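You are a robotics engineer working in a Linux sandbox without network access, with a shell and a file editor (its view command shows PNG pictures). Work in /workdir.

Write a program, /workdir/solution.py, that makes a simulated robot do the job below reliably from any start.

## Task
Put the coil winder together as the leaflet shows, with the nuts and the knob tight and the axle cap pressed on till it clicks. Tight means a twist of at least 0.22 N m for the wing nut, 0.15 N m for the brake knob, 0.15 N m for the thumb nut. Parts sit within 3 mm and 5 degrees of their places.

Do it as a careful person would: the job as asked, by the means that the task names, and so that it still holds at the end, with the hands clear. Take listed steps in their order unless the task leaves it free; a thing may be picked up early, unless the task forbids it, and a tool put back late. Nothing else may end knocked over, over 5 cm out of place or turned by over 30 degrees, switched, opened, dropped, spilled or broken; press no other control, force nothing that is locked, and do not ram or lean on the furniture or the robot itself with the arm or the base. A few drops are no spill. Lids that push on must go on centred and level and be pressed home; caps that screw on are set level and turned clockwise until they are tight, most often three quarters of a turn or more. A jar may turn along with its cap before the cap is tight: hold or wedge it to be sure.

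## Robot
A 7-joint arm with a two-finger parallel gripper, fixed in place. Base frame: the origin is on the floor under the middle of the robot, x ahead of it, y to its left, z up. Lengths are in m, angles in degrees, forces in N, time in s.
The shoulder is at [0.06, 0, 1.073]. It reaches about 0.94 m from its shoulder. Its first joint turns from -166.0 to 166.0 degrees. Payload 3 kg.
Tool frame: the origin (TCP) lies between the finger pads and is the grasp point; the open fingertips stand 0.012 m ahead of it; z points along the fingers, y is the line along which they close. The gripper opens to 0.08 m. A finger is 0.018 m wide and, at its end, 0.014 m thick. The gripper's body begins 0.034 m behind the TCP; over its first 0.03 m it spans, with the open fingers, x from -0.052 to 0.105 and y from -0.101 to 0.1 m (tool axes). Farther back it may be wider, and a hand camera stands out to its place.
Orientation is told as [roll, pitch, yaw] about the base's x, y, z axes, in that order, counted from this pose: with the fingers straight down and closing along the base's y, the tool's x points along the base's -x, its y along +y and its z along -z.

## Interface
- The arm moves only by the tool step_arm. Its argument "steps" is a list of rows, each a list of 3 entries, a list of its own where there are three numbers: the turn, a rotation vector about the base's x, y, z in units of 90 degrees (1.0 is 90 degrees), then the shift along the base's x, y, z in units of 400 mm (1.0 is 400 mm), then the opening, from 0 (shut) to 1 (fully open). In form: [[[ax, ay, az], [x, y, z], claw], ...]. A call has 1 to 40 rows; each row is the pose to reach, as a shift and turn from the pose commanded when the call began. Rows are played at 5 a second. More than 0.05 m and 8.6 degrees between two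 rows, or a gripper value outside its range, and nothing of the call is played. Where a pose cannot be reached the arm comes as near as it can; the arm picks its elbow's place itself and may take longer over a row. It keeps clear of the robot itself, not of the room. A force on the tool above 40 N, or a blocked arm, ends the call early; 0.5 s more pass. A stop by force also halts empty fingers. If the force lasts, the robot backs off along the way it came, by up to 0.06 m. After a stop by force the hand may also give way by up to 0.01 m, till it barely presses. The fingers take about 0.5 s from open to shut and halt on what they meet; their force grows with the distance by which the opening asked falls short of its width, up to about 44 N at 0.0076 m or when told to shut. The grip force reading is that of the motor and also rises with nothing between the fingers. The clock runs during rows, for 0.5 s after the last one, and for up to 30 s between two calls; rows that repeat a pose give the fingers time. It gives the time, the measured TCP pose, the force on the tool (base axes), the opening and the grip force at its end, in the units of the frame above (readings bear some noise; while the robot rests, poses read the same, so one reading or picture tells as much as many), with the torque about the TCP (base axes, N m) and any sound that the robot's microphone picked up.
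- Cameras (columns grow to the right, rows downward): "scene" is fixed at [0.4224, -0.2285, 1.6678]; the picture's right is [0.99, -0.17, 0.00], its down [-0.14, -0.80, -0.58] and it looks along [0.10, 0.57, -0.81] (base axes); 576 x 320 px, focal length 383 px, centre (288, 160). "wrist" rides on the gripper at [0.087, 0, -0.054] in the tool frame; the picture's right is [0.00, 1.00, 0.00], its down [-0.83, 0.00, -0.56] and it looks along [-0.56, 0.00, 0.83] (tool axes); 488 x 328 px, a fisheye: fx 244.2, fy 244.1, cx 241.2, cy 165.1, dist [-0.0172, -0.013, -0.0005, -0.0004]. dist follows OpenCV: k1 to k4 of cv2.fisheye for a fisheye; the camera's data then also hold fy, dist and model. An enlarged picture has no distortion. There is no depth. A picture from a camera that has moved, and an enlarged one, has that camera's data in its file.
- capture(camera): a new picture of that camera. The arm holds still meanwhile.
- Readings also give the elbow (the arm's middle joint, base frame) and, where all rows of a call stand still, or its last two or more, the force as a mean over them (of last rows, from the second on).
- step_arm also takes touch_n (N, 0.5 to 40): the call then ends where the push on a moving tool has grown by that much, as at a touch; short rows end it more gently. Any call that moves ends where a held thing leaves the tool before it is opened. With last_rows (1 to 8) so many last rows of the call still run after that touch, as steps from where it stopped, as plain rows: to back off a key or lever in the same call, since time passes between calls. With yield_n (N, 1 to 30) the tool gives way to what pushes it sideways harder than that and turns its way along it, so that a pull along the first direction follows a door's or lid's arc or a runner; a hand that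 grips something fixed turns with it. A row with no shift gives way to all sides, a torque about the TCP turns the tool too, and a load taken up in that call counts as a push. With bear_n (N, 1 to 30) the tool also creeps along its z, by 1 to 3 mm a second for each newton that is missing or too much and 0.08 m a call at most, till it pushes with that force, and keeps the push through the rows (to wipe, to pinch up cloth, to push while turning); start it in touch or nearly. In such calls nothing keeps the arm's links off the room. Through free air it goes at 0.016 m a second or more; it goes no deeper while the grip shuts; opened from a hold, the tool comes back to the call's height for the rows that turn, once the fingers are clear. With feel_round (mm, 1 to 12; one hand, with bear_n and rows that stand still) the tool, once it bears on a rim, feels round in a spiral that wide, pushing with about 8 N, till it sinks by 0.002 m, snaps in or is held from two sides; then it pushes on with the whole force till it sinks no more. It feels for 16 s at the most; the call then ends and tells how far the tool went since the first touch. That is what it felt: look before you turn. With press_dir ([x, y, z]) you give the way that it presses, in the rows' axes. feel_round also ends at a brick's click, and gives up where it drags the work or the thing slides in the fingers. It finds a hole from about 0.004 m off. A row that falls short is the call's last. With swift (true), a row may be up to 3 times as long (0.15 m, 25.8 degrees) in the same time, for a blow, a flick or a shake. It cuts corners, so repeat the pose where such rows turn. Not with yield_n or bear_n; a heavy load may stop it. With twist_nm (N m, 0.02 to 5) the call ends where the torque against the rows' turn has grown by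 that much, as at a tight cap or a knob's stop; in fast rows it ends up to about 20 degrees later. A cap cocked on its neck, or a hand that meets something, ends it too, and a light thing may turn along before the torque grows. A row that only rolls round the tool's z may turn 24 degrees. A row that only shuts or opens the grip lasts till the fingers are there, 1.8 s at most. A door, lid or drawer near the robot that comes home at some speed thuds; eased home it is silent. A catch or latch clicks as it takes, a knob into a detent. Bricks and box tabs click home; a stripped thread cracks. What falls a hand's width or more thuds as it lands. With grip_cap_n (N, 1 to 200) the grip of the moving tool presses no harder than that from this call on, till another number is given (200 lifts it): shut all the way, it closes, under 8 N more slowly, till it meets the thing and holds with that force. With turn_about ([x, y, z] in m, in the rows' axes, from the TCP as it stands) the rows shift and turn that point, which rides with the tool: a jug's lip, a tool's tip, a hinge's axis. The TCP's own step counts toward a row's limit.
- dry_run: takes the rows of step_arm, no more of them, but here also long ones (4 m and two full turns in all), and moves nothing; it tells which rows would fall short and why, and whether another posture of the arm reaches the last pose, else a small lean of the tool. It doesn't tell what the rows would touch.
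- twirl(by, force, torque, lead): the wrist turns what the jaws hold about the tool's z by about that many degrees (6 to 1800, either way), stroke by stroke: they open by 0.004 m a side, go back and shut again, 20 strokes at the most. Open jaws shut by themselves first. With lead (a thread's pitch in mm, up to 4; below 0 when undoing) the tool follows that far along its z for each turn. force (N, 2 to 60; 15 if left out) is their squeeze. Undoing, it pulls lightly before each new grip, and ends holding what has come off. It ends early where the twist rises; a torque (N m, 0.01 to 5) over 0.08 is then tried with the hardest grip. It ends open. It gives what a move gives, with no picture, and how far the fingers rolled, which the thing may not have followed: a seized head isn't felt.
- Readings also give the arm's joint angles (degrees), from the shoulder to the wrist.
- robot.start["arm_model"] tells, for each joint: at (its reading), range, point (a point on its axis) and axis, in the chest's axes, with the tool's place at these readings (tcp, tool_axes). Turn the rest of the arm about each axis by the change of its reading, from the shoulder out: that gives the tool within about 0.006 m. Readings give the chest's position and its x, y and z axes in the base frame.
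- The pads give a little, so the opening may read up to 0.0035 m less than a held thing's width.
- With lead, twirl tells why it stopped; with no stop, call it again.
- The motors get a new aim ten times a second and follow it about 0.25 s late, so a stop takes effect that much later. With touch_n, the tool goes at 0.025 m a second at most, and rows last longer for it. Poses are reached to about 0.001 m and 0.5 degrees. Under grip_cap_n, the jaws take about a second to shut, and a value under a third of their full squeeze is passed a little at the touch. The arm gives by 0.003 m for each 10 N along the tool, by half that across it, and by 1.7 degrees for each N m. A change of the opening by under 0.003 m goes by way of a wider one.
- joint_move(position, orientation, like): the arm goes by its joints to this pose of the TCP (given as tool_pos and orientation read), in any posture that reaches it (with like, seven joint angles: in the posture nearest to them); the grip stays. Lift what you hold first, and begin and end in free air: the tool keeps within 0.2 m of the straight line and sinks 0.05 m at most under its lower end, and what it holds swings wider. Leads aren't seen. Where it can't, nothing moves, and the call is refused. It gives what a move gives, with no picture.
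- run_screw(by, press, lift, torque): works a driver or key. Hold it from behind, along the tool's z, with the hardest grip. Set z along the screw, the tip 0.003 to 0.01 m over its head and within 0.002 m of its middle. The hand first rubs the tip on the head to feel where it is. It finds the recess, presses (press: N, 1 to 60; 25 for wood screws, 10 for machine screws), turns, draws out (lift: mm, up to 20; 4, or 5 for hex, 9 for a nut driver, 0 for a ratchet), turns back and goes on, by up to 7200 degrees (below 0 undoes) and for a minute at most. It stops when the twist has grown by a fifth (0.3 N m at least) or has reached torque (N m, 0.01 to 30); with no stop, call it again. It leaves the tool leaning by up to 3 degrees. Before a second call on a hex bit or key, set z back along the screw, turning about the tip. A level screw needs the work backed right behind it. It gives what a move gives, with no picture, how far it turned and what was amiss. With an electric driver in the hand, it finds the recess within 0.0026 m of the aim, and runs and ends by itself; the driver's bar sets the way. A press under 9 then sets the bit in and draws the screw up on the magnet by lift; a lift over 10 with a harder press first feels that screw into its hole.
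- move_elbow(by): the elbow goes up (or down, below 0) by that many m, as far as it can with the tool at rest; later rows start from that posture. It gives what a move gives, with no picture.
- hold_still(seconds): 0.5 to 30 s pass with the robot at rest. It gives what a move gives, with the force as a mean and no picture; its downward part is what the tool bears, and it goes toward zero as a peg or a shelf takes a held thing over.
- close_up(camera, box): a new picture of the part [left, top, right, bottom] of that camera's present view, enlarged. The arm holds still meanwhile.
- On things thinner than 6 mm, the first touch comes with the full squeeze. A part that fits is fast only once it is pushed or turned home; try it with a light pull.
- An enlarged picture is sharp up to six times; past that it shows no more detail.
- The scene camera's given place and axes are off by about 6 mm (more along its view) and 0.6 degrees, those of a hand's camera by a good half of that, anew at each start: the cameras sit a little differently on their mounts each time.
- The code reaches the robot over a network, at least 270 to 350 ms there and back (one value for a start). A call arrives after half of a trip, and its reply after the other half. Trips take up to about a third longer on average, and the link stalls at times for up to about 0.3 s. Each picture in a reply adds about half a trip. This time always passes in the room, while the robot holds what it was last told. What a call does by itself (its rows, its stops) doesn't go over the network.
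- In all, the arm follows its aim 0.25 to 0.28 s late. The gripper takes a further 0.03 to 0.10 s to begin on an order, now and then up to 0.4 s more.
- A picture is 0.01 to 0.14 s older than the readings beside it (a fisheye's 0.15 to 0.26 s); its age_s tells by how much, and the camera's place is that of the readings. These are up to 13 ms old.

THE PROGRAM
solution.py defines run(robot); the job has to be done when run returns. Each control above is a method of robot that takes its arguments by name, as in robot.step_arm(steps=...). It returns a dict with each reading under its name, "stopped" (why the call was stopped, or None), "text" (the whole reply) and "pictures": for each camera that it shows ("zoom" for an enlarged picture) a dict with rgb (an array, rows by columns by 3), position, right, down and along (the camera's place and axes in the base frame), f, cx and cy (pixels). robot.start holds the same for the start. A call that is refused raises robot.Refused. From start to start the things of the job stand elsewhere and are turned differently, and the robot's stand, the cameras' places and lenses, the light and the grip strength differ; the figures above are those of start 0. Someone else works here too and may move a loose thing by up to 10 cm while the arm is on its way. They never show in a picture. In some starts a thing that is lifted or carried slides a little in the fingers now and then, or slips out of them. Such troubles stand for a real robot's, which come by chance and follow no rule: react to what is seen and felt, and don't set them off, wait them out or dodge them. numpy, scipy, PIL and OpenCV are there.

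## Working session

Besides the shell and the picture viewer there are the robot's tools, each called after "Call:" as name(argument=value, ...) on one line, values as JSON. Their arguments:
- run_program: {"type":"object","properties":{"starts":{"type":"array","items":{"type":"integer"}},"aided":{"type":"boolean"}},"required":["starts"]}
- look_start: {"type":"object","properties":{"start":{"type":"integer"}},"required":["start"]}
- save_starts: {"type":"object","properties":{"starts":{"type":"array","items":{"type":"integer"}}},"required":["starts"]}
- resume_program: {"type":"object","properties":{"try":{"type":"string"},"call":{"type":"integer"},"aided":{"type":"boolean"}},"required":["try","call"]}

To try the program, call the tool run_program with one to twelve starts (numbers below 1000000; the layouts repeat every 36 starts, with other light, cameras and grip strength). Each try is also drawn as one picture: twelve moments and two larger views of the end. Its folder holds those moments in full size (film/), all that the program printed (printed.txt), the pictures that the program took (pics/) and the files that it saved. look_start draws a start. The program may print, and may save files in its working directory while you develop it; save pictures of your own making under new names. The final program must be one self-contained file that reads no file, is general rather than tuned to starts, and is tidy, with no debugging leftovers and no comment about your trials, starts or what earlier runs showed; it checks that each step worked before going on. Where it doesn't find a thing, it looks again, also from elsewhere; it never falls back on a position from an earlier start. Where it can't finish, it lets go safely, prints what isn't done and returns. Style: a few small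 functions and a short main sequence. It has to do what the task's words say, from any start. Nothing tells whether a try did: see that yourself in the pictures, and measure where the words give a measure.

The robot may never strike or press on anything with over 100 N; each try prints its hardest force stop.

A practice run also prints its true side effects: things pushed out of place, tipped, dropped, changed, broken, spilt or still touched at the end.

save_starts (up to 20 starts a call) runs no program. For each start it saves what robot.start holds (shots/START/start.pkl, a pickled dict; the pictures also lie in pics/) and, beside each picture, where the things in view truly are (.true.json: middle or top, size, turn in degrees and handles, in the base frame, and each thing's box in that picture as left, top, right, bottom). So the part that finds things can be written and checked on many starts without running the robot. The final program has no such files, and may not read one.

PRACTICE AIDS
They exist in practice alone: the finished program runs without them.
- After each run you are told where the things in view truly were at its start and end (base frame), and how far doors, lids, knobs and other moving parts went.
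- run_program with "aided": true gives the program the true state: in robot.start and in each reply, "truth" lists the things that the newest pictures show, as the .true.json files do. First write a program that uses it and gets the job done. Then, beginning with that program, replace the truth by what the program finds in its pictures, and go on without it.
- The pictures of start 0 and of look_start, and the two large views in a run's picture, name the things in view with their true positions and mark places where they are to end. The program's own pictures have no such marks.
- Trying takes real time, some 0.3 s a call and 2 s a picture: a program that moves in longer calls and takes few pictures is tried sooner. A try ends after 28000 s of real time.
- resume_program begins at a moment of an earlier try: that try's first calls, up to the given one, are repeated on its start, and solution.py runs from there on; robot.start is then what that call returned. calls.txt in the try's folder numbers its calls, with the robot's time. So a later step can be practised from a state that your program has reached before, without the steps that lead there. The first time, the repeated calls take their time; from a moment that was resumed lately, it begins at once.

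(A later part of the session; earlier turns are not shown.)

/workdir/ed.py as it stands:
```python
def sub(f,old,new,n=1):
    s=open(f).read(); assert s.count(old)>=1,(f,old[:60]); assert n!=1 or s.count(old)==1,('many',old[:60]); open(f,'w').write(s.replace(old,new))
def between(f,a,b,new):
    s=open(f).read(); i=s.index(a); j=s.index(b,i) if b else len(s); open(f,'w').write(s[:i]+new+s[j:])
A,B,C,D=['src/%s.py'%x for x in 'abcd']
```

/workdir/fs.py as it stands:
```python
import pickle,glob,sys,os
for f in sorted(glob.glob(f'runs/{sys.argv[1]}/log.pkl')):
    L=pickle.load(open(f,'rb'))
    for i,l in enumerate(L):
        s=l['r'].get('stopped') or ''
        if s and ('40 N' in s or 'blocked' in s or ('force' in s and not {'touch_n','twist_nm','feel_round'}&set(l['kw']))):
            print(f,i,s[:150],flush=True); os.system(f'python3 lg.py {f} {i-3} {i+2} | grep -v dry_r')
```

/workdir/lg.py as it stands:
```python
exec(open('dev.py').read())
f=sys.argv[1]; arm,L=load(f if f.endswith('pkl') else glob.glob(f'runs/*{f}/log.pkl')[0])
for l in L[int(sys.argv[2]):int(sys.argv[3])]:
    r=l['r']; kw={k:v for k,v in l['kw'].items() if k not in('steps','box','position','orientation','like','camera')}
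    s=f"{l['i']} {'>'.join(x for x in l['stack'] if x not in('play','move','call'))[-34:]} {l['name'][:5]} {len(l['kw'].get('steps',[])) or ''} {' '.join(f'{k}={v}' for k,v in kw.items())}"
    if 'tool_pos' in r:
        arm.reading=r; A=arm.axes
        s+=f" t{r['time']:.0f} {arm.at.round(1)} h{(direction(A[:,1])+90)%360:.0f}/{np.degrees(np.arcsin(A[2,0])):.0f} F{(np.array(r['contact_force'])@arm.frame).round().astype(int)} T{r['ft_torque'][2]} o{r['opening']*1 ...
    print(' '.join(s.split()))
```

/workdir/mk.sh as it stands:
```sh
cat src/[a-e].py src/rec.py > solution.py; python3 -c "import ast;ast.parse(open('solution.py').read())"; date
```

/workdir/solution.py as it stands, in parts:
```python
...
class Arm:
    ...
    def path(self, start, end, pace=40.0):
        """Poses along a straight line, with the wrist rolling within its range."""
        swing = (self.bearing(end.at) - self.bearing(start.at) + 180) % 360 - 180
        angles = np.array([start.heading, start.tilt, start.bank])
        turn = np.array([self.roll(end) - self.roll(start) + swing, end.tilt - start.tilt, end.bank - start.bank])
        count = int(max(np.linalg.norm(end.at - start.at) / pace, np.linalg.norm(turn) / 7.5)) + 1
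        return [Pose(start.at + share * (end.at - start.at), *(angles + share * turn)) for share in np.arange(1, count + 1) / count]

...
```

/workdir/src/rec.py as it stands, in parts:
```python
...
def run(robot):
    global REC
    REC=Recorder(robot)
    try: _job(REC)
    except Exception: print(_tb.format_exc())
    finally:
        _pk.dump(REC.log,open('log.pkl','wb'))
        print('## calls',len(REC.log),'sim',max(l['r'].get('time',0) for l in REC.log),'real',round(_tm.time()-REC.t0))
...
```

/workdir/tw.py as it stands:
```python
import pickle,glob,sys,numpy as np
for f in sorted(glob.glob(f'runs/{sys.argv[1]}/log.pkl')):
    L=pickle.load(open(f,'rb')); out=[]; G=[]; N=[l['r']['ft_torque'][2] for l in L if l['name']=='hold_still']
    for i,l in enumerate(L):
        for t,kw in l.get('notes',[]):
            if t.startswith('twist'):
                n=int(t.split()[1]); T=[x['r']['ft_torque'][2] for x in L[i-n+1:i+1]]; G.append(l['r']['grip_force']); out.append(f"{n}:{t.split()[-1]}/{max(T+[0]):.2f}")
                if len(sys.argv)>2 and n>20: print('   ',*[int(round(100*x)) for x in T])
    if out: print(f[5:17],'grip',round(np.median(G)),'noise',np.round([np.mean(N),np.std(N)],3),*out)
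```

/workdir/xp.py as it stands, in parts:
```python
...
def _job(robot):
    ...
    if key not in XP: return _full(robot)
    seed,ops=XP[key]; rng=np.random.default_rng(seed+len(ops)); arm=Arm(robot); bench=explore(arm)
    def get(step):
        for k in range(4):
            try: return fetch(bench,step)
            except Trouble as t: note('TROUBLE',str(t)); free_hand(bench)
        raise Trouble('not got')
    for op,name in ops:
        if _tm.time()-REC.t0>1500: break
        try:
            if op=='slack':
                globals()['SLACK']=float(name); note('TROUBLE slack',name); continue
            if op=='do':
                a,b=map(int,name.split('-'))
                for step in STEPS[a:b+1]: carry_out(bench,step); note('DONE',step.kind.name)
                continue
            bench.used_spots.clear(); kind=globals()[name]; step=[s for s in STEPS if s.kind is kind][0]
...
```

Call:
resume_program(try="028_start14", call=488, aided=true)

```text
start 14: the program ran to its end; ended at 899 s after 87 calls; force stops 1, the hardest at 40 N; side effects: none; picture: runs/032_start14/film.png
truly, at the start (base frame, m): cork disc middle [0.617, 0.145, 0.744], turned -67.0 degrees; wire spool middle [0.053, 0.706, 0.765], turned 27.0 degrees; felt pad middle [0.208, 0.471, 0.744], turned -72.0 degrees; felt pad middle [0.658, 0.338, 0.744], turned -142.0 degrees; steel spring middle [0.268, 0.772, 0.75], turned -20.0 degrees; grooved roller middle [0.196, 0.569, 0.746], turned -153.0 degrees; grooved roller middle [0.148, 0.384, 0.746], turned 2.0 degrees; grooved roller middle [0.616, 0.266, 0.746], turned 49.0 degrees; grooved roller middle [0.595, 0.053, 0.746], turned -170.0 degrees; grooved roller middle [0.396, 0.587, 0.746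], turned -20.0 degrees; roller cover middle [0.478, 0.151, 0.744], turned 153.0 degrees; hand wheel middle [0.417, 0.213, 0.762], turned 46.0 degrees; winding mandrel middle [0.171, 0.669, 0.81], turned -76.0 degrees; wing nut middle [0.165, 0.441, 0.75], turned -63.0 degrees; brake knob middle [0.259, 0.341, 0.746], turned 154.0 degrees; thumb nut middle [0.249, 0.615, 0.744], turned 170.0 degrees
truly, at the end (base frame, m): cork disc middle [0.617, 0.145, 0.744], turned -67.0 degrees; wire spool middle [0.053, 0.706, 0.765], turned 27.0 degrees; felt pad middle [0.208, 0.471, 0.744], turned -72.0 degrees; felt pad middle [0.658, 0.338, 0.744], turned -142.0 degrees; steel spring middle [0.268, 0.772, 0.75], turned -20.0 degrees; grooved roller middle [0.424, 0.379, 0.762], turned 112.0 degrees; grooved roller middle [0.382, 0.422, 0.762], turned 169.0 degrees; roller cover middle [0.41, 0.408, 0.773], turned 135.0 degrees; hand wheel middle [0.417, 0.213, 0.762], turned 46.0 degrees; winding mandrel middle [0.171, 0.669, 0.81], turned -76.0 degrees; wing nut middle [0.165, 0.441, 0.75], turned -63.0 degrees; brake knob middle [0.259, 0.341, 0.746], turned 154.0 degrees; thumb nut middle [0.386, 0.383, 0.782], turned 31.0 degrees; thumb nut middle [0.224, 0.385, 0.744], turned -62.0 degrees; coil winder leaflet middle [0.564, 0.616, 0.873], turned -45.0 degrees; wooden block middle [0.171, 0.669, 0.753], turned -76.0 degrees
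[(33.0, 0.782), (-62.0, 0.744)]
top 0.13 27.0 -0.11 [0.5, -0.6, 0.5] -0.05 0.8 stopped in row 6: the torque grew by the None [(33.0, 0.782), (-62.0, 0.744)]
top 0.15 26.5 -0.04 [1.1, -3.9, 28.2] 0.1 18.2  None [(33.0, 0.782), (-62.0, 0.744)]
top 0.17 26.7 -0.06 [-0.1, -0.3, 0.2] 0.04 12.6 stopped in row 29: the torque grew by th None [(33.0, 0.782), (-62.0, 0.744)]
top 0.19 28.7 0.02 [-0.7, -0.1, -0.2] 0.0 13.0 stopped in row 30: the torque grew by th None [(32.0, 0.782), (-62.0, 0.744)]
top 0.21 26.3 -0.02 [2.2, -5.8, 27.3] 0.16 18.2  None [(32.0, 0.782), (-62.0, 0.744)]
top 0.23 25.9 -0.01 [-0.4, 0.5, 1.4] -0.01 0.8 stopped in row 5: the torque grew by the None [(32.0, 0.782), (-62.0, 0.744)]
top 0.25 26.7 0.03 [0.3, 0.0, 0.5] 0.02 1.7 stopped in row 7: the force on the tool  None [(32.0, 0.782), (-62.0, 0.744)]
top 0.28 24.6 0.07 [3.0, -5.8, 27.0] 0.21 18.0  None [(32.0, 0.782), (-62.0, 0.744)]
top 0.32 25.6 0.01 [3.0, -5.1, 27.4] 0.18 18.6  None [(31.0, 0.782), (-62.0, 0.744)]
## calls 88 sim 898.6 real 256
```

```bash
cd /workdir; sed -i 's/>1500: break/>1700: break/' xp.py; sed -i 's/<3300/<3000/' src/rec.py; python3 - <<'E'
import sys; sys.path.insert(0,'.')
from ed import *
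sub('src/rec.py',"    except Exception: print(_tb.format_exc())","    except AssertionError: print('## too long')\n    except Exception: print(_tb.format_exc()[-900:])")
E
python3 xp.py 4:drop/MANDREL,drop/MANDREL,drop/MANDREL,drop/MANDREL 82:drop/MANDREL,drop/MANDREL,drop/MANDREL 2:drop/MANDREL,drop/MANDREL,drop/MANDREL; cat > /tmp/a.py <<'E'
import ast,builtins,sys
src=open(sys.argv[1]).read(); t=ast.parse(src)
defs={n.id for n in ast.walk(t) if isinstance(n,ast.Name) and isinstance(n.ctx,ast.Store)}|{n.name for n in ast.walk(t) if isinstance(n,(ast.FunctionDef,ast.ClassDef,ast.ExceptHandler))}|{n.arg for n in ast.walk(t) if isinstance(n,ast.arg)}|{(a.asname or a.name) for n in ast.walk(t) if isinstance(n,(ast.Import,ast.ImportFrom)) for a in n.names}
used={n.id for n in ast.walk(t) if isinstance(n,ast.Name) and isinstance(n.ctx,ast.Load)}; attrs={n.attr for n in ast.walk(t) if isinstance(n,ast.Attribute)}
print('undefined',used-defs-set(dir(builtins))); print('unused',defs-used-attrs)
E
cp /tmp/a.py lint.py; python3 lint.py solution.py
```

```text
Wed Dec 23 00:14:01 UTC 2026
undefined {'RESUME'}
unused {None, 'resumed', '_', 'm', '__getattr__', '__init__'}
```

Call:
run_program(starts=[4,82,2,10,11,12,16,17,18,19,39,51], aided=true)

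```text
start 4: the program ran to its end; ended at 1012 s after 491 calls; force stops 1, the hardest at 40 N; side effects: none; picture: runs/033_start4/film.png
truly, at the start (base frame, m): cork disc middle [0.777, -0.267, 0.744], turned 117.0 degrees; wire spool middle [0.408, 0.043, 0.765], turned 149.0 degrees; felt pad middle [0.673, 0.029, 0.744], turned -115.0 degrees; felt pad middle [0.472, -0.267, 0.744], turned 116.0 degrees; steel spring middle [0.684, 0.173, 0.75], turned 115.0 degrees; grooved roller middle [0.542, -0.19, 0.746], turned -64.0 degrees; grooved roller middle [0.476, 0.088, 0.746], turned -174.0 degrees; grooved roller middle [0.372, -0.064, 0.746], turned 104.0 degrees; grooved roller middle [0.678, -0.194, 0.746], turned 53.0 degrees; grooved roller middle [0.343, 0.369, 0.746], turned 164.0 degrees; roller cover middle [0.423, -0.356, 0.744], turned -34.0 degrees; hand wheel middle [0.443, -0.165, 0.762], turned -38.0 degrees; winding mandrel middle [0.551, 0.3, 0.81], turned -94.0 degrees; wing nut middle [0.393, 0.171, 0.75], turned 166.0 degrees; brake knob middle [0.552, 0.42, 0.746], turned 16.0 degrees; thumb nut middle [0.369, 0.285, 0.744], turned -114.0 degrees
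truly, at the end (base frame, m): cork disc middle [0.777, -0.267, 0.744], turned 117.0 degrees; wire spool middle [0.408, 0.043, 0.765], turned 149.0 degrees; felt pad middle [0.673, 0.029, 0.744], turned -115.0 degrees; felt pad middle [0.472, -0.267, 0.744], turned 116.0 degrees; steel spring middle [0.674, 0.247, 0.746], turned -8.0 degrees; grooved roller middle [0.542, -0.19, 0.746], turned -64.0 degrees; grooved roller middle [0.476, 0.088, 0.746], turned -174.0 degrees; grooved roller middle [0.372, -0.064, 0.746], turned 104.0 degrees; grooved roller middle [0.342, 0.368, 0.746], turned 165.0 degrees; roller cover middle [0.423, -0.356, 0.744], turned -34.0 degrees; hand wheel middle [0.443, -0.165, 0.762], turned -38.0 degrees; winding mandrel middle [0.582, -0.05, 0.82], turned 89.0 degrees; wing nut middle [0.393, 0.171, 0.75], turned 166.0 degrees; brake knob middle [0.552, 0.42, 0.746], turned 16.0 degrees; thumb nut middle [0.369, 0.285, 0.744], turned -114.0 degrees; axle cap middle [0.484, 0.194, 0.747], turned -3.0 degrees
## calls 492 sim 1011.1 real 1709

start 82: the program ran to its end; ended at 1255 s after 619 calls; force stops 0; side effects: none; picture: runs/033_start82/film.png
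truly, at the start (base frame, m): cork disc middle [0.216, -0.622, 0.744], turned 15.0 degrees; wire spool middle [0.689, 0.011, 0.765], turned -93.0 degrees; felt pad middle [0.397, -0.157, 0.744], turned -71.0 degrees; felt pad middle [0.298, -0.552, 0.744], turned 169.0 degrees; steel spring middle [0.28, -0.267, 0.75], turned 35.0 degrees; grooved roller middle [0.536, -0.158, 0.746], turned 51.0 degrees; grooved roller middle [0.433, -0.097, 0.746], turned -104.0 degrees; grooved roller middle [0.233, -0.272, 0.746], turned -119.0 degrees; grooved roller middle [0.256, -0.213, 0.746], turned 67.0 degrees; grooved roller middle [0.314, -0.229, 0.746], turned -82.0 degrees; roller cover middle [0.085, -0.44, 0.744], turned -101.0 degrees; hand wheel middle [0.207, -0.371, 0.762], turned 19.0 degrees; winding mandrel middle [0.732, -0.153, 0.81], turned -131.0 degrees; wing nut middle [0.511, 0.021, 0.75], turned -65.0 degrees; brake knob middle [0.599, -0.145, 0.746], turned 171.0 degrees; thumb nut middle [0.641, -0.238, 0.744], turned 29.0 degrees
truly, at the end (base frame, m): cork disc middle [0.216, -0.622, 0.744], turned 15.0 degrees; felt pad middle [0.397, -0.157, 0.744], turned -71.0 degrees; felt pad middle [0.275, -0.564, 0.744], turned -180.0 degrees; grooved roller middle [0.433, -0.097, 0.746], turned -104.0 degrees; grooved roller middle [0.233, -0.272, 0.746], turned -119.0 degrees; grooved roller middle [0.256, -0.213, 0.746], turned 67.0 degrees; grooved roller middle [0.314, -0.229, 0.746], turned -82.0 degrees; roller cover middle [0.085, -0.44, 0.744], turned -101.0 degrees; hand wheel middle [0.207, -0.371, 0.762], turned 19.0 degrees; winding mandrel middle [0.341, -0.412, 0.82], turned -176.0 degrees; thumb nut middle [0.641, -0.238, 0.744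], turned 28.0 degrees; thumb nut middle [0.256, -0.319, 0.744], turned -165.0 degrees; axle cap middle [0.785, -0.19, 0.747], turned 4.0 degrees; coil winder leaflet middle [0.625, -0.492, 0.873], turned -127.0 degrees
The winding mandrel: it does not sit in its place.
The winding mandrel: it slipped out of the fingers.
The winding mandrel: it slipped out of the fingers.
## calls 620 sim 1254.6 real 1816

start 2: the program ran to its end; ended at 1139 s after 509 calls; force stops 1, the hardest at 40 N; side effects: none; picture: runs/033_start2/film.png
truly, at the start (base frame, m): cork disc middle [0.507, 0.14, 0.744], turned -23.0 degrees; wire spool middle [0.023, 0.636, 0.765], turned -148.0 degrees; felt pad middle [0.222, 0.392, 0.744], turned -126.0 degrees; felt pad middle [0.357, 0.18, 0.744], turned 77.0 degrees; steel spring middle [0.157, 0.38, 0.75], turned 83.0 degrees; grooved roller middle [0.33, 0.335, 0.746], turned 167.0 degrees; grooved roller middle [0.593, 0.145, 0.746], turned 167.0 degrees; grooved roller middle [0.278, 0.279, 0.746], turned -74.0 degrees; grooved roller middle [0.387, 0.3, 0.746], turned -12.0 degrees; grooved roller middle [0.255, 0.429, 0.746], turned 157.0 degrees; roller cover middle [0.636, 0.329, 0.744], turned -126.0 degrees; hand wheel middle [0.523, 0.276, 0.762], turned 162.0 degrees; winding mandrel middle [0.15, 0.825, 0.81], turned -62.0 degrees; wing nut middle [0.173, 0.508, 0.75], turned 102.0 degrees; brake knob middle [0.123, 0.478, 0.746], turned 98.0 degrees; thumb nut middle [0.2, 0.444, 0.744], turned 20.0 degrees
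truly, at the end (base frame, m): cork disc middle [0.507, 0.14, 0.744], turned -23.0 degrees; wire spool middle [0.023, 0.636, 0.765], turned -148.0 degrees; felt pad middle [0.222, 0.392, 0.744], turned -126.0 degrees; felt pad middle [0.357, 0.18, 0.744], turned 77.0 degrees; steel spring middle [0.157, 0.38, 0.75], turned 83.0 degrees; grooved roller middle [0.33, 0.335, 0.746], turned 167.0 degrees; grooved roller middle [0.593, 0.145, 0.746], turned 167.0 degrees; grooved roller middle [0.278, 0.279, 0.746], turned -74.0 degrees; grooved roller middle [0.387, 0.3, 0.746], turned -12.0 degrees; grooved roller middle [0.255, 0.429, 0.746], turned 157.0 degrees; roller cover middle [0.651, 0.31, 0.744], turned -136.0 degrees; hand wheel middle [0.523, 0.276, 0.762], turned 162.0 degrees; winding mandrel middle [0.411, 0.411, 0.82], turned 27.0 degrees; wing nut middle [0.173, 0.508, 0.75], turned 102.0 degrees; brake knob middle [0.123, 0.478, 0.746], turned 97.0 degrees; thumb nut middle [0.2, 0.444, 0.744], turned 20.0 degrees
The winding mandrel: it cannot be gripped squarely.
The winding mandrel: it slipped out of the fingers.
The winding mandrel: the arm did not get through: stopped in row 4: the force on the tool passed its limit at 40 N (the readings are from after the stop); the commanded pose is now the measured one.
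While putting it down: it slipped out of the fingers.
## calls 510 sim 1137.8 real 1780

start 10: the program ran to its end; ended at 1692 s after 1084 calls; force stops 0; side effects: none; picture: runs/033_start10/film.png
truly, at the start (base frame, m): cork disc middle [0.217, -0.622, 0.744], turned 15.0 degrees; wire spool middle [0.689, 0.012, 0.765], turned -93.0 degrees; felt pad middle [0.397, -0.157, 0.744], turned -71.0 degrees; felt pad middle [0.298, -0.552, 0.744], turned 169.0 degrees; steel spring middle [0.28, -0.267, 0.75], turned 35.0 degrees; grooved roller middle [0.536, -0.158, 0.746], turned 51.0 degrees; grooved roller middle [0.433, -0.097, 0.746], turned -104.0 degrees; grooved roller middle [0.233, -0.272, 0.746], turned -119.0 degrees; grooved roller middle [0.256, -0.213, 0.746], turned 67.0 degrees; grooved roller middle [0.314, -0.229, 0.746], turned -82.0 degrees; roller cover middle [0.085, -0.44, 0.744], turned -101.0 degrees; hand wheel middle [0.207, -0.371, 0.762], turned 19.0 degrees; winding mandrel middle [0.732, -0.153, 0.81], turned -131.0 degrees; wing nut middle [0.511, 0.021, 0.75], turned -65.0 degrees; brake knob middle [0.6, -0.144, 0.746], turned 171.0 degrees; thumb nut middle [0.641, -0.238, 0.744], turned 29.0 degrees
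truly, at the end (base frame, m): wire spool middle [0.512, -0.251, 0.789], turned -136.0 degrees; felt pad middle [0.46, -0.287, 0.768], turned -70.0 degrees; felt pad middle [0.46, -0.287, 0.76], turned -152.0 degrees; grooved roller middle [0.379, -0.353, 0.762], turned 16.0 degrees; grooved roller middle [0.421, -0.311, 0.762], turned -8.0 degrees; roller cover middle [0.407, -0.34, 0.773], turned -135.0 degrees; hand wheel middle [0.33, -0.451, 0.798], turned -135.0 degrees; winding mandrel middle [0.341, -0.411, 0.82], turned -148.0 degrees; wing nut middle [0.513, -0.251, 0.824], turned 4.0 degrees; brake knob middle [0.46, -0.287, 0.798], turned -100.0 degrees; thumb nut middle [0.431, -0.363, 0.782], turned -86.0 degrees; thumb nut middle [0.383, -0.315, 0.782], turned 166.0 degrees; axle cap middle [0.33, -0.45, 0.8], turned -36.0 degrees; coil winder leaflet middle [0.625, -0.492, 0.873], turned -127.0 degrees
The thumb nut: it slipped out of the fingers.
The steel spring: it has slid in the fingers.
The cork disc: it slipped out of the fingers.
The wire spool: it slipped out of the fingers.
The hand wheel: it has slid in the fingers.
The coil winder is put together.
## calls 1085 sim 1691.9 real 1737

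start 11: the program ran to its end; ended at 1350 s after 818 calls; force stops 0; side effects: none; picture: runs/033_start11/film.png
truly, at the start (base frame, m): cork disc middle [0.377, -0.228, 0.744], turned -113.0 degrees; wire spool middle [0.524, 0.316, 0.765], turned -26.0 degrees; felt pad middle [0.525, 0.191, 0.744], turned 13.0 degrees; felt pad middle [0.354, -0.395, 0.744], turned 72.0 degrees; steel spring middle [0.357, 0.129, 0.75], turned -118.0 degrees; grooved roller middle [0.424, -0.105, 0.746], turned 162.0 degrees; grooved roller middle [0.446, -0.161, 0.746], turned 66.0 degrees; grooved roller middle [0.437, -0.001, 0.746], turned 91.0 degrees; grooved roller middle [0.383, 0.016, 0.746], turned -11.0 degrees; grooved roller middle [0.678, 0.128, 0.746], turned 173.0 degrees; roller cover middle [0.549, -0.473, 0.744], turned 123.0 degrees; hand wheel middle [0.578, -0.324, 0.762], turned 27.0 degrees; winding mandrel middle [0.611, 0.325, 0.81], turned -93.0 degrees; wing nut middle [0.43, 0.145, 0.75], turned 172.0 degrees; brake knob middle [0.677, 0.056, 0.746], turned -138.0 degrees; thumb nut middle [0.497, 0.239, 0.744], turned 170.0 degrees
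truly, at the end (base frame, m): wire spool middle [0.59, 0.086, 0.789], turned -56.0 degrees; felt pad middle [0.578, 0.023, 0.768], turned -16.0 degrees; felt pad middle [0.578, 0.022, 0.76], turned 124.0 degrees; grooved roller middle [0.567, -0.022, 0.762], turned 174.0 degrees; grooved roller middle [0.568, -0.082, 0.762], turned -138.0 degrees; roller cover middle [0.578, -0.051, 0.773], turned 90.0 degrees; hand wheel middle [0.602, -0.185, 0.798], turned -90.0 degrees; winding mandrel middle [0.582, -0.15, 0.82], turned -143.0 degrees; wing nut middle [0.59, 0.085, 0.824], turned -140.0 degrees; brake knob middle [0.578, 0.022, 0.798], turned -79.0 degrees; thumb nut middle [0.544, -0.052, 0.782], turned 7.0 degrees; thumb nut middle [0.612, -0.052, 0.782], turned 10.0 degrees; axle cap middle [0.602, -0.185, 0.8], turned 150.0 degrees; coil winder leaflet middle [0.849, -0.01, 0.873], turned -101.0 degrees
The grooved roller: it slipped out of the fingers.
The coil winder is put together.
## calls 819 sim 1350.0 real 1408

start 12: the program ran to its end; ended at 1800 s after 1163 calls; force stops 0; side effects: none; picture: runs/033_start12/film.png
truly, at the start (base frame, m): cork disc middle [0.636, 0.302, 0.744], turned 76.0 degrees; wire spool middle [0.214, 0.435, 0.765], turned 82.0 degrees; felt pad middle [0.108, 0.688, 0.744], turned 146.0 degrees; felt pad middle [0.324, 0.181, 0.744], turned 167.0 degrees; steel spring middle [0.207, 0.56, 0.75], turned -155.0 degrees; grooved roller middle [0.559, 0.202, 0.746], turned -130.0 degrees; grooved roller middle [0.261, 0.607, 0.746], turned -59.0 degrees; grooved roller middle [0.368, 0.213, 0.746], turned -117.0 degrees; grooved roller middle [0.451, 0.484, 0.746], turned -32.0 degrees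; grooved roller middle [0.324, 0.603, 0.746], turned -12.0 degrees; roller cover middle [0.301, 0.344, 0.744], turned 165.0 degrees; hand wheel middle [0.675, 0.18, 0.762], turned 97.0 degrees; winding mandrel middle [0.149, 0.612, 0.81], turned -54.0 degrees; wing nut middle [0.0, 0.541, 0.75], turned -27.0 degrees; brake knob middle [0.225, 0.29, 0.746], turned 160.0 degrees; thumb nut middle [0.217, 0.684, 0.744], turned 153.0 degrees
truly, at the end (base frame, m): wire spool middle [0.322, 0.513, 0.789], turned 72.0 degrees; felt pad middle [0.357, 0.46, 0.76], turned 145.0 degrees; felt pad middle [0.358, 0.459, 0.768], turned -164.0 degrees; grooved roller middle [0.382, 0.421, 0.762], turned -30.0 degrees; grooved roller middle [0.424, 0.379, 0.762], turned -109.0 degrees; roller cover middle [0.41, 0.408, 0.773], turned 135.0 degrees; hand wheel middle [0.521, 0.33, 0.798], turned -45.0 degrees; winding mandrel middle [0.482, 0.341, 0.82], turned -93.0 degrees; wing nut middle [0.322, 0.513, 0.824], turned -84.0 degrees; brake knob middle [0.358, 0.46, 0.798], turned 136.0 degrees; thumb nut middle [0.386, 0.383, 0.782], turned 40.0 degrees; thumb nut middle [0.434, 0.431, 0.782], turned -97.0 degrees; axle cap middle [0.521, 0.33, 0.8], turned -179.0 degrees; coil winder leaflet middle [0.532, 0.646, 0.873], turned -55.0 degrees
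The coil winder is put together.
## calls 1161 sim 1799.6 real 1997

start 16: the program ran to its end; ended at 1394 s after 825 calls; force stops 0; side effects: none; picture: runs/033_start16/film.png
truly, at the start (base frame, m): cork disc middle [0.833, 0.211, 0.744], turned -116.0 degrees; wire spool middle [0.157, 0.534, 0.765], turned -113.0 degrees; felt pad middle [0.368, 0.666, 0.744], turned 150.0 degrees; felt pad middle [0.605, 0.149, 0.744], turned 34.0 degrees; steel spring middle [0.247, 0.48, 0.75], turned -144.0 degrees; grooved roller middle [0.432, 0.208, 0.746], turned -81.0 degrees; grooved roller middle [0.353, 0.361, 0.746], turned -134.0 degrees; grooved roller middle [0.193, 0.457, 0.746], turned 97.0 degrees; grooved roller middle [0.5, 0.218, 0.746], turned -165.0 degrees; grooved roller middle [0.335, 0.58, 0.746], turned 104.0 degrees; roller cover middle [0.709, 0.065, 0.744], turned 59.0 degrees; hand wheel middle [0.722, 0.192, 0.762], turned -119.0 degrees; winding mandrel middle [0.271, 0.625, 0.81], turned -46.0 degrees; wing nut middle [0.275, 0.539, 0.75], turned 111.0 degrees; brake knob middle [0.133, 0.701, 0.746], turned -59.0 degrees; thumb nut middle [0.381, 0.311, 0.744], turned -126.0 degrees
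truly, at the end (base frame, m): wire spool middle [0.392, 0.513, 0.789], turned -132.0 degrees; felt pad middle [0.429, 0.46, 0.76], turned 81.0 degrees; felt pad middle [0.428, 0.46, 0.768], turned -18.0 degrees; grooved roller middle [0.495, 0.379, 0.762], turned -94.0 degrees; grooved roller middle [0.452, 0.421, 0.762], turned -13.0 degrees; roller cover middle [0.481, 0.407, 0.773], turned 135.0 degrees; hand wheel middle [0.592, 0.33, 0.798], turned -46.0 degrees; winding mandrel middle [0.553, 0.341, 0.82], turned -87.0 degrees; wing nut middle [0.392, 0.513, 0.824], turned 86.0 degrees; brake knob middle [0.429, 0.46, 0.798], turned -119.0 degrees; thumb nut middle [0.457, 0.383, 0.782], turned 2.0 degrees; thumb nut middle [0.505, 0.431, 0.782], turned -27.0 degrees; axle cap middle [0.592, 0.33, 0.8], turned -83.0 degrees; coil winder leaflet middle [0.643, 0.568, 0.873], turned -49.0 degrees
The coil winder is put together.
## calls 826 sim 1393.5 real 1411

start 17: the program ran to its end; ended at 1483 s after 858 calls; force stops 1, the hardest at 40 N; side effects: none; picture: runs/033_start17/film.png
truly, at the start (base frame, m): cork disc middle [0.609, 0.263, 0.744], turned -144.0 degrees; wire spool middle [0.155, 0.426, 0.765], turned 66.0 degrees; felt pad middle [-0.011, 0.585, 0.744], turned -111.0 degrees; felt pad middle [0.341, 0.229, 0.744], turned 125.0 degrees; steel spring middle [0.062, 0.565, 0.75], turned 63.0 degrees; grooved roller middle [0.315, 0.272, 0.746], turned 13.0 degrees; grooved roller middle [0.195, 0.577, 0.746], turned 64.0 degrees; grooved roller middle [0.262, 0.383, 0.746], turned 155.0 degrees; grooved roller middle [0.676, 0.275, 0.746], turned 56.0 degrees; grooved roller middle [0.511, 0.066, 0.746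], turned 128.0 degrees; roller cover middle [0.743, 0.171, 0.744], turned -141.0 degrees; hand wheel middle [0.691, 0.37, 0.762], turned -177.0 degrees; winding mandrel middle [0.147, 0.626, 0.81], turned -45.0 degrees; wing nut middle [0.26, 0.77, 0.75], turned -45.0 degrees; brake knob middle [0.267, 0.299, 0.746], turned -170.0 degrees; thumb nut middle [0.107, 0.8, 0.744], turned -61.0 degrees
truly, at the end (base frame, m): wire spool middle [0.322, 0.513, 0.789], turned 56.0 degrees; felt pad middle [0.358, 0.46, 0.76], turned -161.0 degrees; felt pad middle [0.358, 0.46, 0.768], turned 135.0 degrees; grooved roller middle [0.424, 0.379, 0.762], turned 26.0 degrees; grooved roller middle [0.382, 0.421, 0.762], turned -91.0 degrees; roller cover middle [0.41, 0.408, 0.773], turned -45.0 degrees; hand wheel middle [0.521, 0.33, 0.798], turned -46.0 degrees; winding mandrel middle [0.482, 0.341, 0.82], turned -85.0 degrees; wing nut middle [0.322, 0.513, 0.824], turned -89.0 degrees; brake knob middle [0.358, 0.46, 0.798], turned 169.0 degrees; thumb nut middle [0.434, 0.431, 0.782], turned 119.0 degrees; thumb nut middle [0.386, 0.383, 0.782], turned 69.0 degrees; axle cap middle [0.521, 0.33, 0.8], turned -118.0 degrees; coil winder leaflet middle [0.518, 0.632, 0.873], turned -58.0 degrees
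The grooved roller: the fingers did not get hold of it.
The coil winder is put together.
## calls 859 sim 1482.4 real 1474

start 18: the program ran to its end; ended at 1526 s after 1001 calls; force stops 0; side effects: none; picture: runs/033_start18/film.png
truly, at the start (base frame, m): cork disc middle [0.828, 0.229, 0.744], turned 119.0 degrees; wire spool middle [0.296, 0.448, 0.765], turned 31.0 degrees; felt pad middle [0.338, 0.192, 0.744], turned 48.0 degrees; felt pad middle [0.477, 0.253, 0.744], turned 0.0 degrees; steel spring middle [0.254, 0.724, 0.75], turned -31.0 degrees; grooved roller middle [0.562, 0.196, 0.746], turned -125.0 degrees; grooved roller middle [0.581, 0.029, 0.746], turned -31.0 degrees; grooved roller middle [0.721, 0.138, 0.746], turned 51.0 degrees; grooved roller middle [0.462, 0.162, 0.746], turned -67.0 degrees; grooved roller middle [0.411, 0.287, 0.746], turned 58.0 degrees; roller cover middle [0.816, 0.027, 0.744], turned -40.0 degrees; hand wheel middle [0.814, 0.355, 0.762], turned 26.0 degrees; winding mandrel middle [0.231, 0.582, 0.81], turned -33.0 degrees; wing nut middle [0.208, 0.499, 0.75], turned -170.0 degrees; brake knob middle [0.153, 0.591, 0.746], turned -86.0 degrees; thumb nut middle [0.362, 0.352, 0.744], turned -39.0 degrees
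truly, at the end (base frame, m): wire spool middle [0.428, 0.478, 0.789], turned 21.0 degrees; felt pad middle [0.464, 0.424, 0.76], turned 58.0 degrees; felt pad middle [0.464, 0.425, 0.768], turned 50.0 degrees; grooved roller middle [0.488, 0.386, 0.762], turned -175.0 degrees; grooved roller middle [0.53, 0.343, 0.762], turned -77.0 degrees; roller cover middle [0.517, 0.372, 0.773], turned -45.0 degrees; hand wheel middle [0.627, 0.295, 0.798], turned -45.0 degrees; winding mandrel middle [0.589, 0.306, 0.82], turned -73.0 degrees; wing nut middle [0.428, 0.477, 0.824], turned -100.0 degrees; brake knob middle [0.464, 0.424, 0.798], turned -145.0 degrees; thumb nut middle [0.492, 0.348, 0.782], turned -68.0 degrees; thumb nut middle [0.54, 0.396, 0.782], turned -82.0 degrees; axle cap middle [0.627, 0.295, 0.8], turned 143.0 degrees; coil winder leaflet middle [0.612, 0.61, 0.873], turned -40.0 degrees
The grooved roller: it slipped out of the fingers.
The roller cover: the fingers did not get hold of it.
The thumb nut: it slipped out of the fingers.
The cork disc: it slipped out of the fingers.
While putting it down: it slipped out of the fingers.
The coil winder is put together.
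## calls 1002 sim 1526.3 real 1537

start 19: the program ran to its end; ended at 1537 s after 931 calls; force stops 0; side effects: none; picture: runs/033_start19/film.png
truly, at the start (base frame, m): cork disc middle [0.571, 0.252, 0.744], turned -149.0 degrees; wire spool middle [0.08, 0.687, 0.765], turned 126.0 degrees; felt pad middle [0.369, 0.415, 0.744], turned -178.0 degrees; felt pad middle [0.83, 0.362, 0.744], turned -21.0 degrees; grooved roller middle [0.38, 0.333, 0.746], turned 96.0 degrees; grooved roller middle [0.221, 0.477, 0.746], turned 106.0 degrees; grooved roller middle [0.467, 0.608, 0.746], turned 60.0 degrees; grooved roller middle [0.614, 0.462, 0.746], turned -13.0 degrees; grooved roller middle [0.268, 0.435, 0.746], turned 158.0 degrees; roller cover middle [0.757, 0.137, 0.744], turned -51.0 degrees; hand wheel middle [0.496, 0.16, 0.762], turned 58.0 degrees; winding mandrel middle [0.288, 0.751, 0.81], turned -28.0 degrees; wing nut middle [0.23, 0.612, 0.75], turned -116.0 degrees; brake knob middle [0.179, 0.529, 0.746], turned -143.0 degrees; thumb nut middle [0.281, 0.597, 0.744], turned 80.0 degrees; thumb nut middle [0.691, 0.326, 0.744], turned -76.0 degrees
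truly, at the end (base frame, m): wire spool middle [0.393, 0.583, 0.789], turned 98.0 degrees; felt pad middle [0.429, 0.53, 0.768], turned -179.0 degrees; felt pad middle [0.428, 0.53, 0.76], turned -75.0 degrees; grooved roller middle [0.495, 0.45, 0.762], turned -122.0 degrees; grooved roller middle [0.452, 0.492, 0.762], turned -122.0 degrees; roller cover middle [0.481, 0.478, 0.773], turned -45.0 degrees; hand wheel middle [0.592, 0.401, 0.798], turned -45.0 degrees; winding mandrel middle [0.553, 0.412, 0.82], turned -59.0 degrees; wing nut middle [0.392, 0.583, 0.824], turned -86.0 degrees; brake knob middle [0.429, 0.53, 0.798], turned -31.0 degrees; thumb nut middle [0.457, 0.454, 0.782], turned 16.0 degrees; thumb nut middle [0.505, 0.502, 0.782], turned 155.0 degrees; axle cap middle [0.592, 0.401, 0.8], turned 178.0 degrees; coil winder leaflet middle [0.673, 0.65, 0.873], turned -35.0 degrees
The grooved roller: it slipped out of the fingers.
The wing nut: it has slid in the fingers.
The coil winder is put together.
## calls 932 sim 1536.9 real 1540

start 39: the program ran to its end; ended at 1425 s after 876 calls; force stops 0; side effects: none; picture: runs/033_start39/film.png
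truly, at the start (base frame, m): cork disc middle [0.693, 0.148, 0.744], turned -87.0 degrees; wire spool middle [0.247, 0.521, 0.765], turned 8.0 degrees; felt pad middle [0.314, 0.362, 0.744], turned 71.0 degrees; felt pad middle [0.383, 0.236, 0.744], turned -101.0 degrees; steel spring middle [0.052, 0.67, 0.75], turned 179.0 degrees; grooved roller middle [0.376, 0.309, 0.746], turned -82.0 degrees; grooved roller middle [0.486, 0.028, 0.746], turned -22.0 degrees; grooved roller middle [0.47, 0.094, 0.746], turned -22.0 degrees; grooved roller middle [0.44, 0.155, 0.746], turned -41.0 degrees; grooved roller middle [0.247, 0.366, 0.746], turned 133.0 degrees; roller cover middle [0.607, 0.037, 0.744], turned 35.0 degrees; hand wheel middle [0.623, 0.23, 0.762], turned -163.0 degrees; winding mandrel middle [0.395, 0.644, 0.81], turned -12.0 degrees; wing nut middle [0.087, 0.496, 0.75], turned 176.0 degrees; brake knob middle [0.329, 0.696, 0.746], turned -179.0 degrees; thumb nut middle [0.414, 0.279, 0.744], turned 54.0 degrees
truly, at the end (base frame, m): wire spool middle [0.357, 0.477, 0.789], turned -4.0 degrees; felt pad middle [0.393, 0.424, 0.76], turned 111.0 degrees; felt pad middle [0.393, 0.424, 0.768], turned -80.0 degrees; grooved roller middle [0.417, 0.386, 0.762], turned -123.0 degrees; grooved roller middle [0.46, 0.344, 0.762], turned -2.0 degrees; roller cover middle [0.446, 0.372, 0.773], turned 135.0 degrees; hand wheel middle [0.557, 0.295, 0.798], turned -45.0 degrees; winding mandrel middle [0.517, 0.306, 0.82], turned -41.0 degrees; wing nut middle [0.357, 0.477, 0.824], turned 81.0 degrees; brake knob middle [0.393, 0.424, 0.798], turned 135.0 degrees; thumb nut middle [0.421, 0.348, 0.782], turned 159.0 degrees; thumb nut middle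 [0.47, 0.396, 0.782], turned -115.0 degrees; axle cap middle [0.556, 0.295, 0.8], turned -127.0 degrees; coil winder leaflet middle [0.713, 0.446, 0.873], turned -54.0 degrees; wooden block middle [0.394, 0.644, 0.753], turned -12.0 degrees
The steel spring: it has slid in the fingers.
The wire spool: it is not where it was seen.
The coil winder is put together.
## calls 877 sim 1424.6 real 1433

start 51: the program ran to its end; ended at 1468 s after 970 calls; force stops 0; side effects: none; picture: runs/033_start51/film.png
truly, at the start (base frame, m): cork disc middle [0.661, 0.386, 0.744], turned -46.0 degrees; wire spool middle [0.285, 0.751, 0.765], turned -105.0 degrees; felt pad middle [0.401, 0.646, 0.744], turned -98.0 degrees; felt pad middle [0.553, 0.146, 0.744], turned -18.0 degrees; steel spring middle [0.236, 0.839, 0.75], turned -150.0 degrees; grooved roller middle [0.315, 0.307, 0.746], turned -90.0 degrees; grooved roller middle [0.28, 0.441, 0.746], turned 61.0 degrees; grooved roller middle [0.703, 0.217, 0.746], turned 28.0 degrees; grooved roller middle [0.339, 0.357, 0.746], turned -63.0 degrees; grooved roller middle [0.485, 0.239, 0.746], turned 35.0 degrees; roller cover middle [0.447, 0.156, 0.744], turned -44.0 degrees; hand wheel middle [0.593, 0.272, 0.762], turned -142.0 degrees; winding mandrel middle [0.081, 0.696, 0.81], turned -52.0 degrees; wing nut middle [0.002, 0.715, 0.75], turned 89.0 degrees; brake knob middle [0.105, 0.475, 0.746], turned 110.0 degrees; thumb nut middle [0.214, 0.536, 0.744], turned 77.0 degrees
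truly, at the end (base frame, m): wire spool middle [0.321, 0.583, 0.789], turned -114.0 degrees; felt pad middle [0.358, 0.53, 0.76], turned -127.0 degrees; felt pad middle [0.358, 0.53, 0.768], turned 22.0 degrees; grooved roller middle [0.424, 0.45, 0.762], turned 61.0 degrees; grooved roller middle [0.428, 0.475, 0.762], turned -101.0 degrees; roller cover middle [0.411, 0.478, 0.773], turned -45.0 degrees; hand wheel middle [0.521, 0.401, 0.798], turned -45.0 degrees; winding mandrel middle [0.482, 0.411, 0.82], turned -91.0 degrees; brake knob middle [0.358, 0.53, 0.798], turned -121.0 degrees; thumb nut middle [0.386, 0.454, 0.782], turned -16.0 degrees; thumb nut middle [0.434, 0.502, 0.782], turned 3.0 degrees; axle cap middle [0.521, 0.401, 0.8], turned 19.0 degrees; coil winder leaflet middle [0.609, 0.657, 0.873], turned -44.0 degrees
The grooved roller: it slipped out of the fingers.
The wing nut: it does not lie as it seemed to.
The coil winder is put together.
## calls 971 sim 1467.5 real 1534
```

```bash
cd /workdir && cp -r src old/src033 && ls && wc -l src/*.py && python3 fs.py '033_start*' | tail -40; python3 tw.py '033_start*' | tail -40
```

```text
c1.py
c2.py
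data
dev.py
dump.py
ed.py
fs.py
geo.py
heard.py
lg.py
lint.py
mk.sh
mont.py
notes.py
old
pics
res.py
runs
shots
show.py
solution.py
src
st.py
start0
t1.py
t10.py
t11.py
t12.py
t13.py
t14.py
t15.py
t2.py
t3.py
t4.py
t5.py
t6.py
t7.py
t8.py
t9.py
tw.py
v
xlib.py
xp.py
  289 src/a.py
  443 src/b.py
  249 src/c.py
  556 src/d.py
   48 src/rec.py
 1585 total
runs/033_start17/log.pkl 234 stopped in row 1: the force on the tool passed its limit at 40 N (the readings are from after the stop); the commanded pose is now the measured one
231 carry_out>set_on>sight_held>look close
232 carry_out>set_on>feel step_ 7 touch_n=5 t353 [14.6 10.1 49.3] h360/0 F[ 0 -1 0] T0.01 o20.8 q20,126,-72
233 carry_out>set_on>feel step_ 9 touch_n=5 t356 [14.8 10.5 42. ] h360/0 F[ 0 0 -1] T0.0 o20.8 q19,126,-71
234 carry_out>let_go>fingers step_ 2 grip_cap_n=200 t357 [14.9 8.4 41.8] h360/0 F[ 1 0 -2] T-0.05 o28.8 q19,126,-71 stopped in row 1: the force on the tool passed its limit at 40 N (the
235 carry_out>let_go step_ 6 t359 [ 14.3 9.3 101.9] h360/0 F[ 0 -2 0] T0.01 o28.8 q24,128,-75
runs/033_start2/log.pkl 374 stopped in row 4: the force on the tool passed its limit at 40 N (the readings are from after the stop); the commanded pose is now the measured one
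371 carry_out>fetch>grip>feel step_ 16 touch_n=5 t829 [-75.4 11.7 31.4] h306/-8 F[ 1 -1 0] T-0.01 o20.9 q16,122,1
372 carry_out>fetch>grip>fingers step_ 2 grip_cap_n=30 t831 [-75.1 14.4 32.2] h306/-8 F[-1 8 0] T0.01 o5.6 q16,121,0
373 carry_out>fetch>hang>fingers step_ 2 grip_cap_n=2 t832 [-75. 14.6 32.2] h306/-8 F[0 5 0] T-0.02 o6.6 q16,121,0
374 carry_out>fetch>hang step_ 24 t834 [-76.5 13.7 45.5] h307/-8 F[0 0 0] T-0.01 o6.5 q17,122,-0 stopped in row 4: the force on the tool passed its limit at 40 N (the
runs/033_start4/log.pkl 174 stopped in row 22: the force on the tool passed its limit at 40 N (the readings are from after the stop); the commanded pose is now the measured one
171 fetch>drag>approach>travel>descend step_ 7 t306 [-162.8 139.9 106.8] h270/-0 F[ 0 -1 2] T0.02 o0.0 q6,93,21
172 carry_out>fetch>drag>feel step_ 15 touch_n=5 t311 [-163.3 140.1 39.8] h270/-0 F[0 0 1] T-0.02 o0.0 q6,91,22
173 carry_out>fetch>drag>feel step_ 19 touch_n=2 t314 [-163.2 140.4 33.7] h270/-0 F[0 1 0] T0.0 o0.0 q5,91,21 stopped in row 12: the force on the tool changed by as much as was ask
174 carry_out>fetch>drag step_ 28 bear_n=6 press_dir=[0, 0, -1] t319 [-251.8 89.3 12.5] h270/0 F[0 1 0] T-0.01 o0.0 q5,94,30 stopped in row 22: the force on the tool passed its limit at 40 N (the
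175 carry_out>fetch>drag step_ 4 t321 [-251. 90.2 41.8] h270/-0 F[0 0 0] T0.01 o0.0 q6,95,30
033_start10/ grip 25 noise [-0.003  0.02 ] 25:0.22/0.27 30:0.23/0.27 30:0.21/0.25 30:0.22/0.28 15:0.33/0.40 13:0.32/0.37
033_start11/ grip 34 noise [0.   0.02] 30:0.21/0.23 2:0.21/0.33 6:0.27/0.33 9:0.23/0.27 13:0.35/0.46
033_start12/ grip 25 noise [-0.    0.02] 30:0.18/0.24 30:0.19/0.23 30:0.17/0.19 30:0.17/0.22 30:0.18/0.22 30:0.2/0.20 30:0.19/0.24 30:0.17/0.19 30:0.17/0.23 30:0.16/0.23 30:0.15/0.20 30:0.17/0.24 7:0.27/0.36 12:0.34/0.37
033_start16/ grip 34 noise [0.002 0.02 ] 6:0.28/0.33 5:0.22/0.27 11:0.24/0.28 10:0.24/0.31 14:0.35/0.40
033_start17/ grip 44 noise [-0.     0.019] 6:0.26/0.33 7:0.32/0.39 6:0.29/0.34 13:0.38/0.49
033_start18/ grip 30 noise [0.001 0.02 ] 30:0.25/0.30 16:0.27/0.31 6:0.24/0.28 13:0.33/0.34
033_start19/ grip 25 noise [-0.002  0.02 ] 30:0.23/0.28 30:0.21/0.25 30:0.24/0.29 10:0.29/0.40 12:0.35/0.38
033_start39/ grip 29 noise [0.003 0.019] 27:0.26/0.30 5:0.25/0.27 10:0.24/0.28 12:0.3/0.38 4:0.39/0.56
033_start51/ grip 24 noise [-0.002  0.02 ] 30:0.25/0.29 30:0.22/0.26 30:0.18/0.21 30:0.23/0.24 14:0.24/0.32 15:0.39/0.55
```

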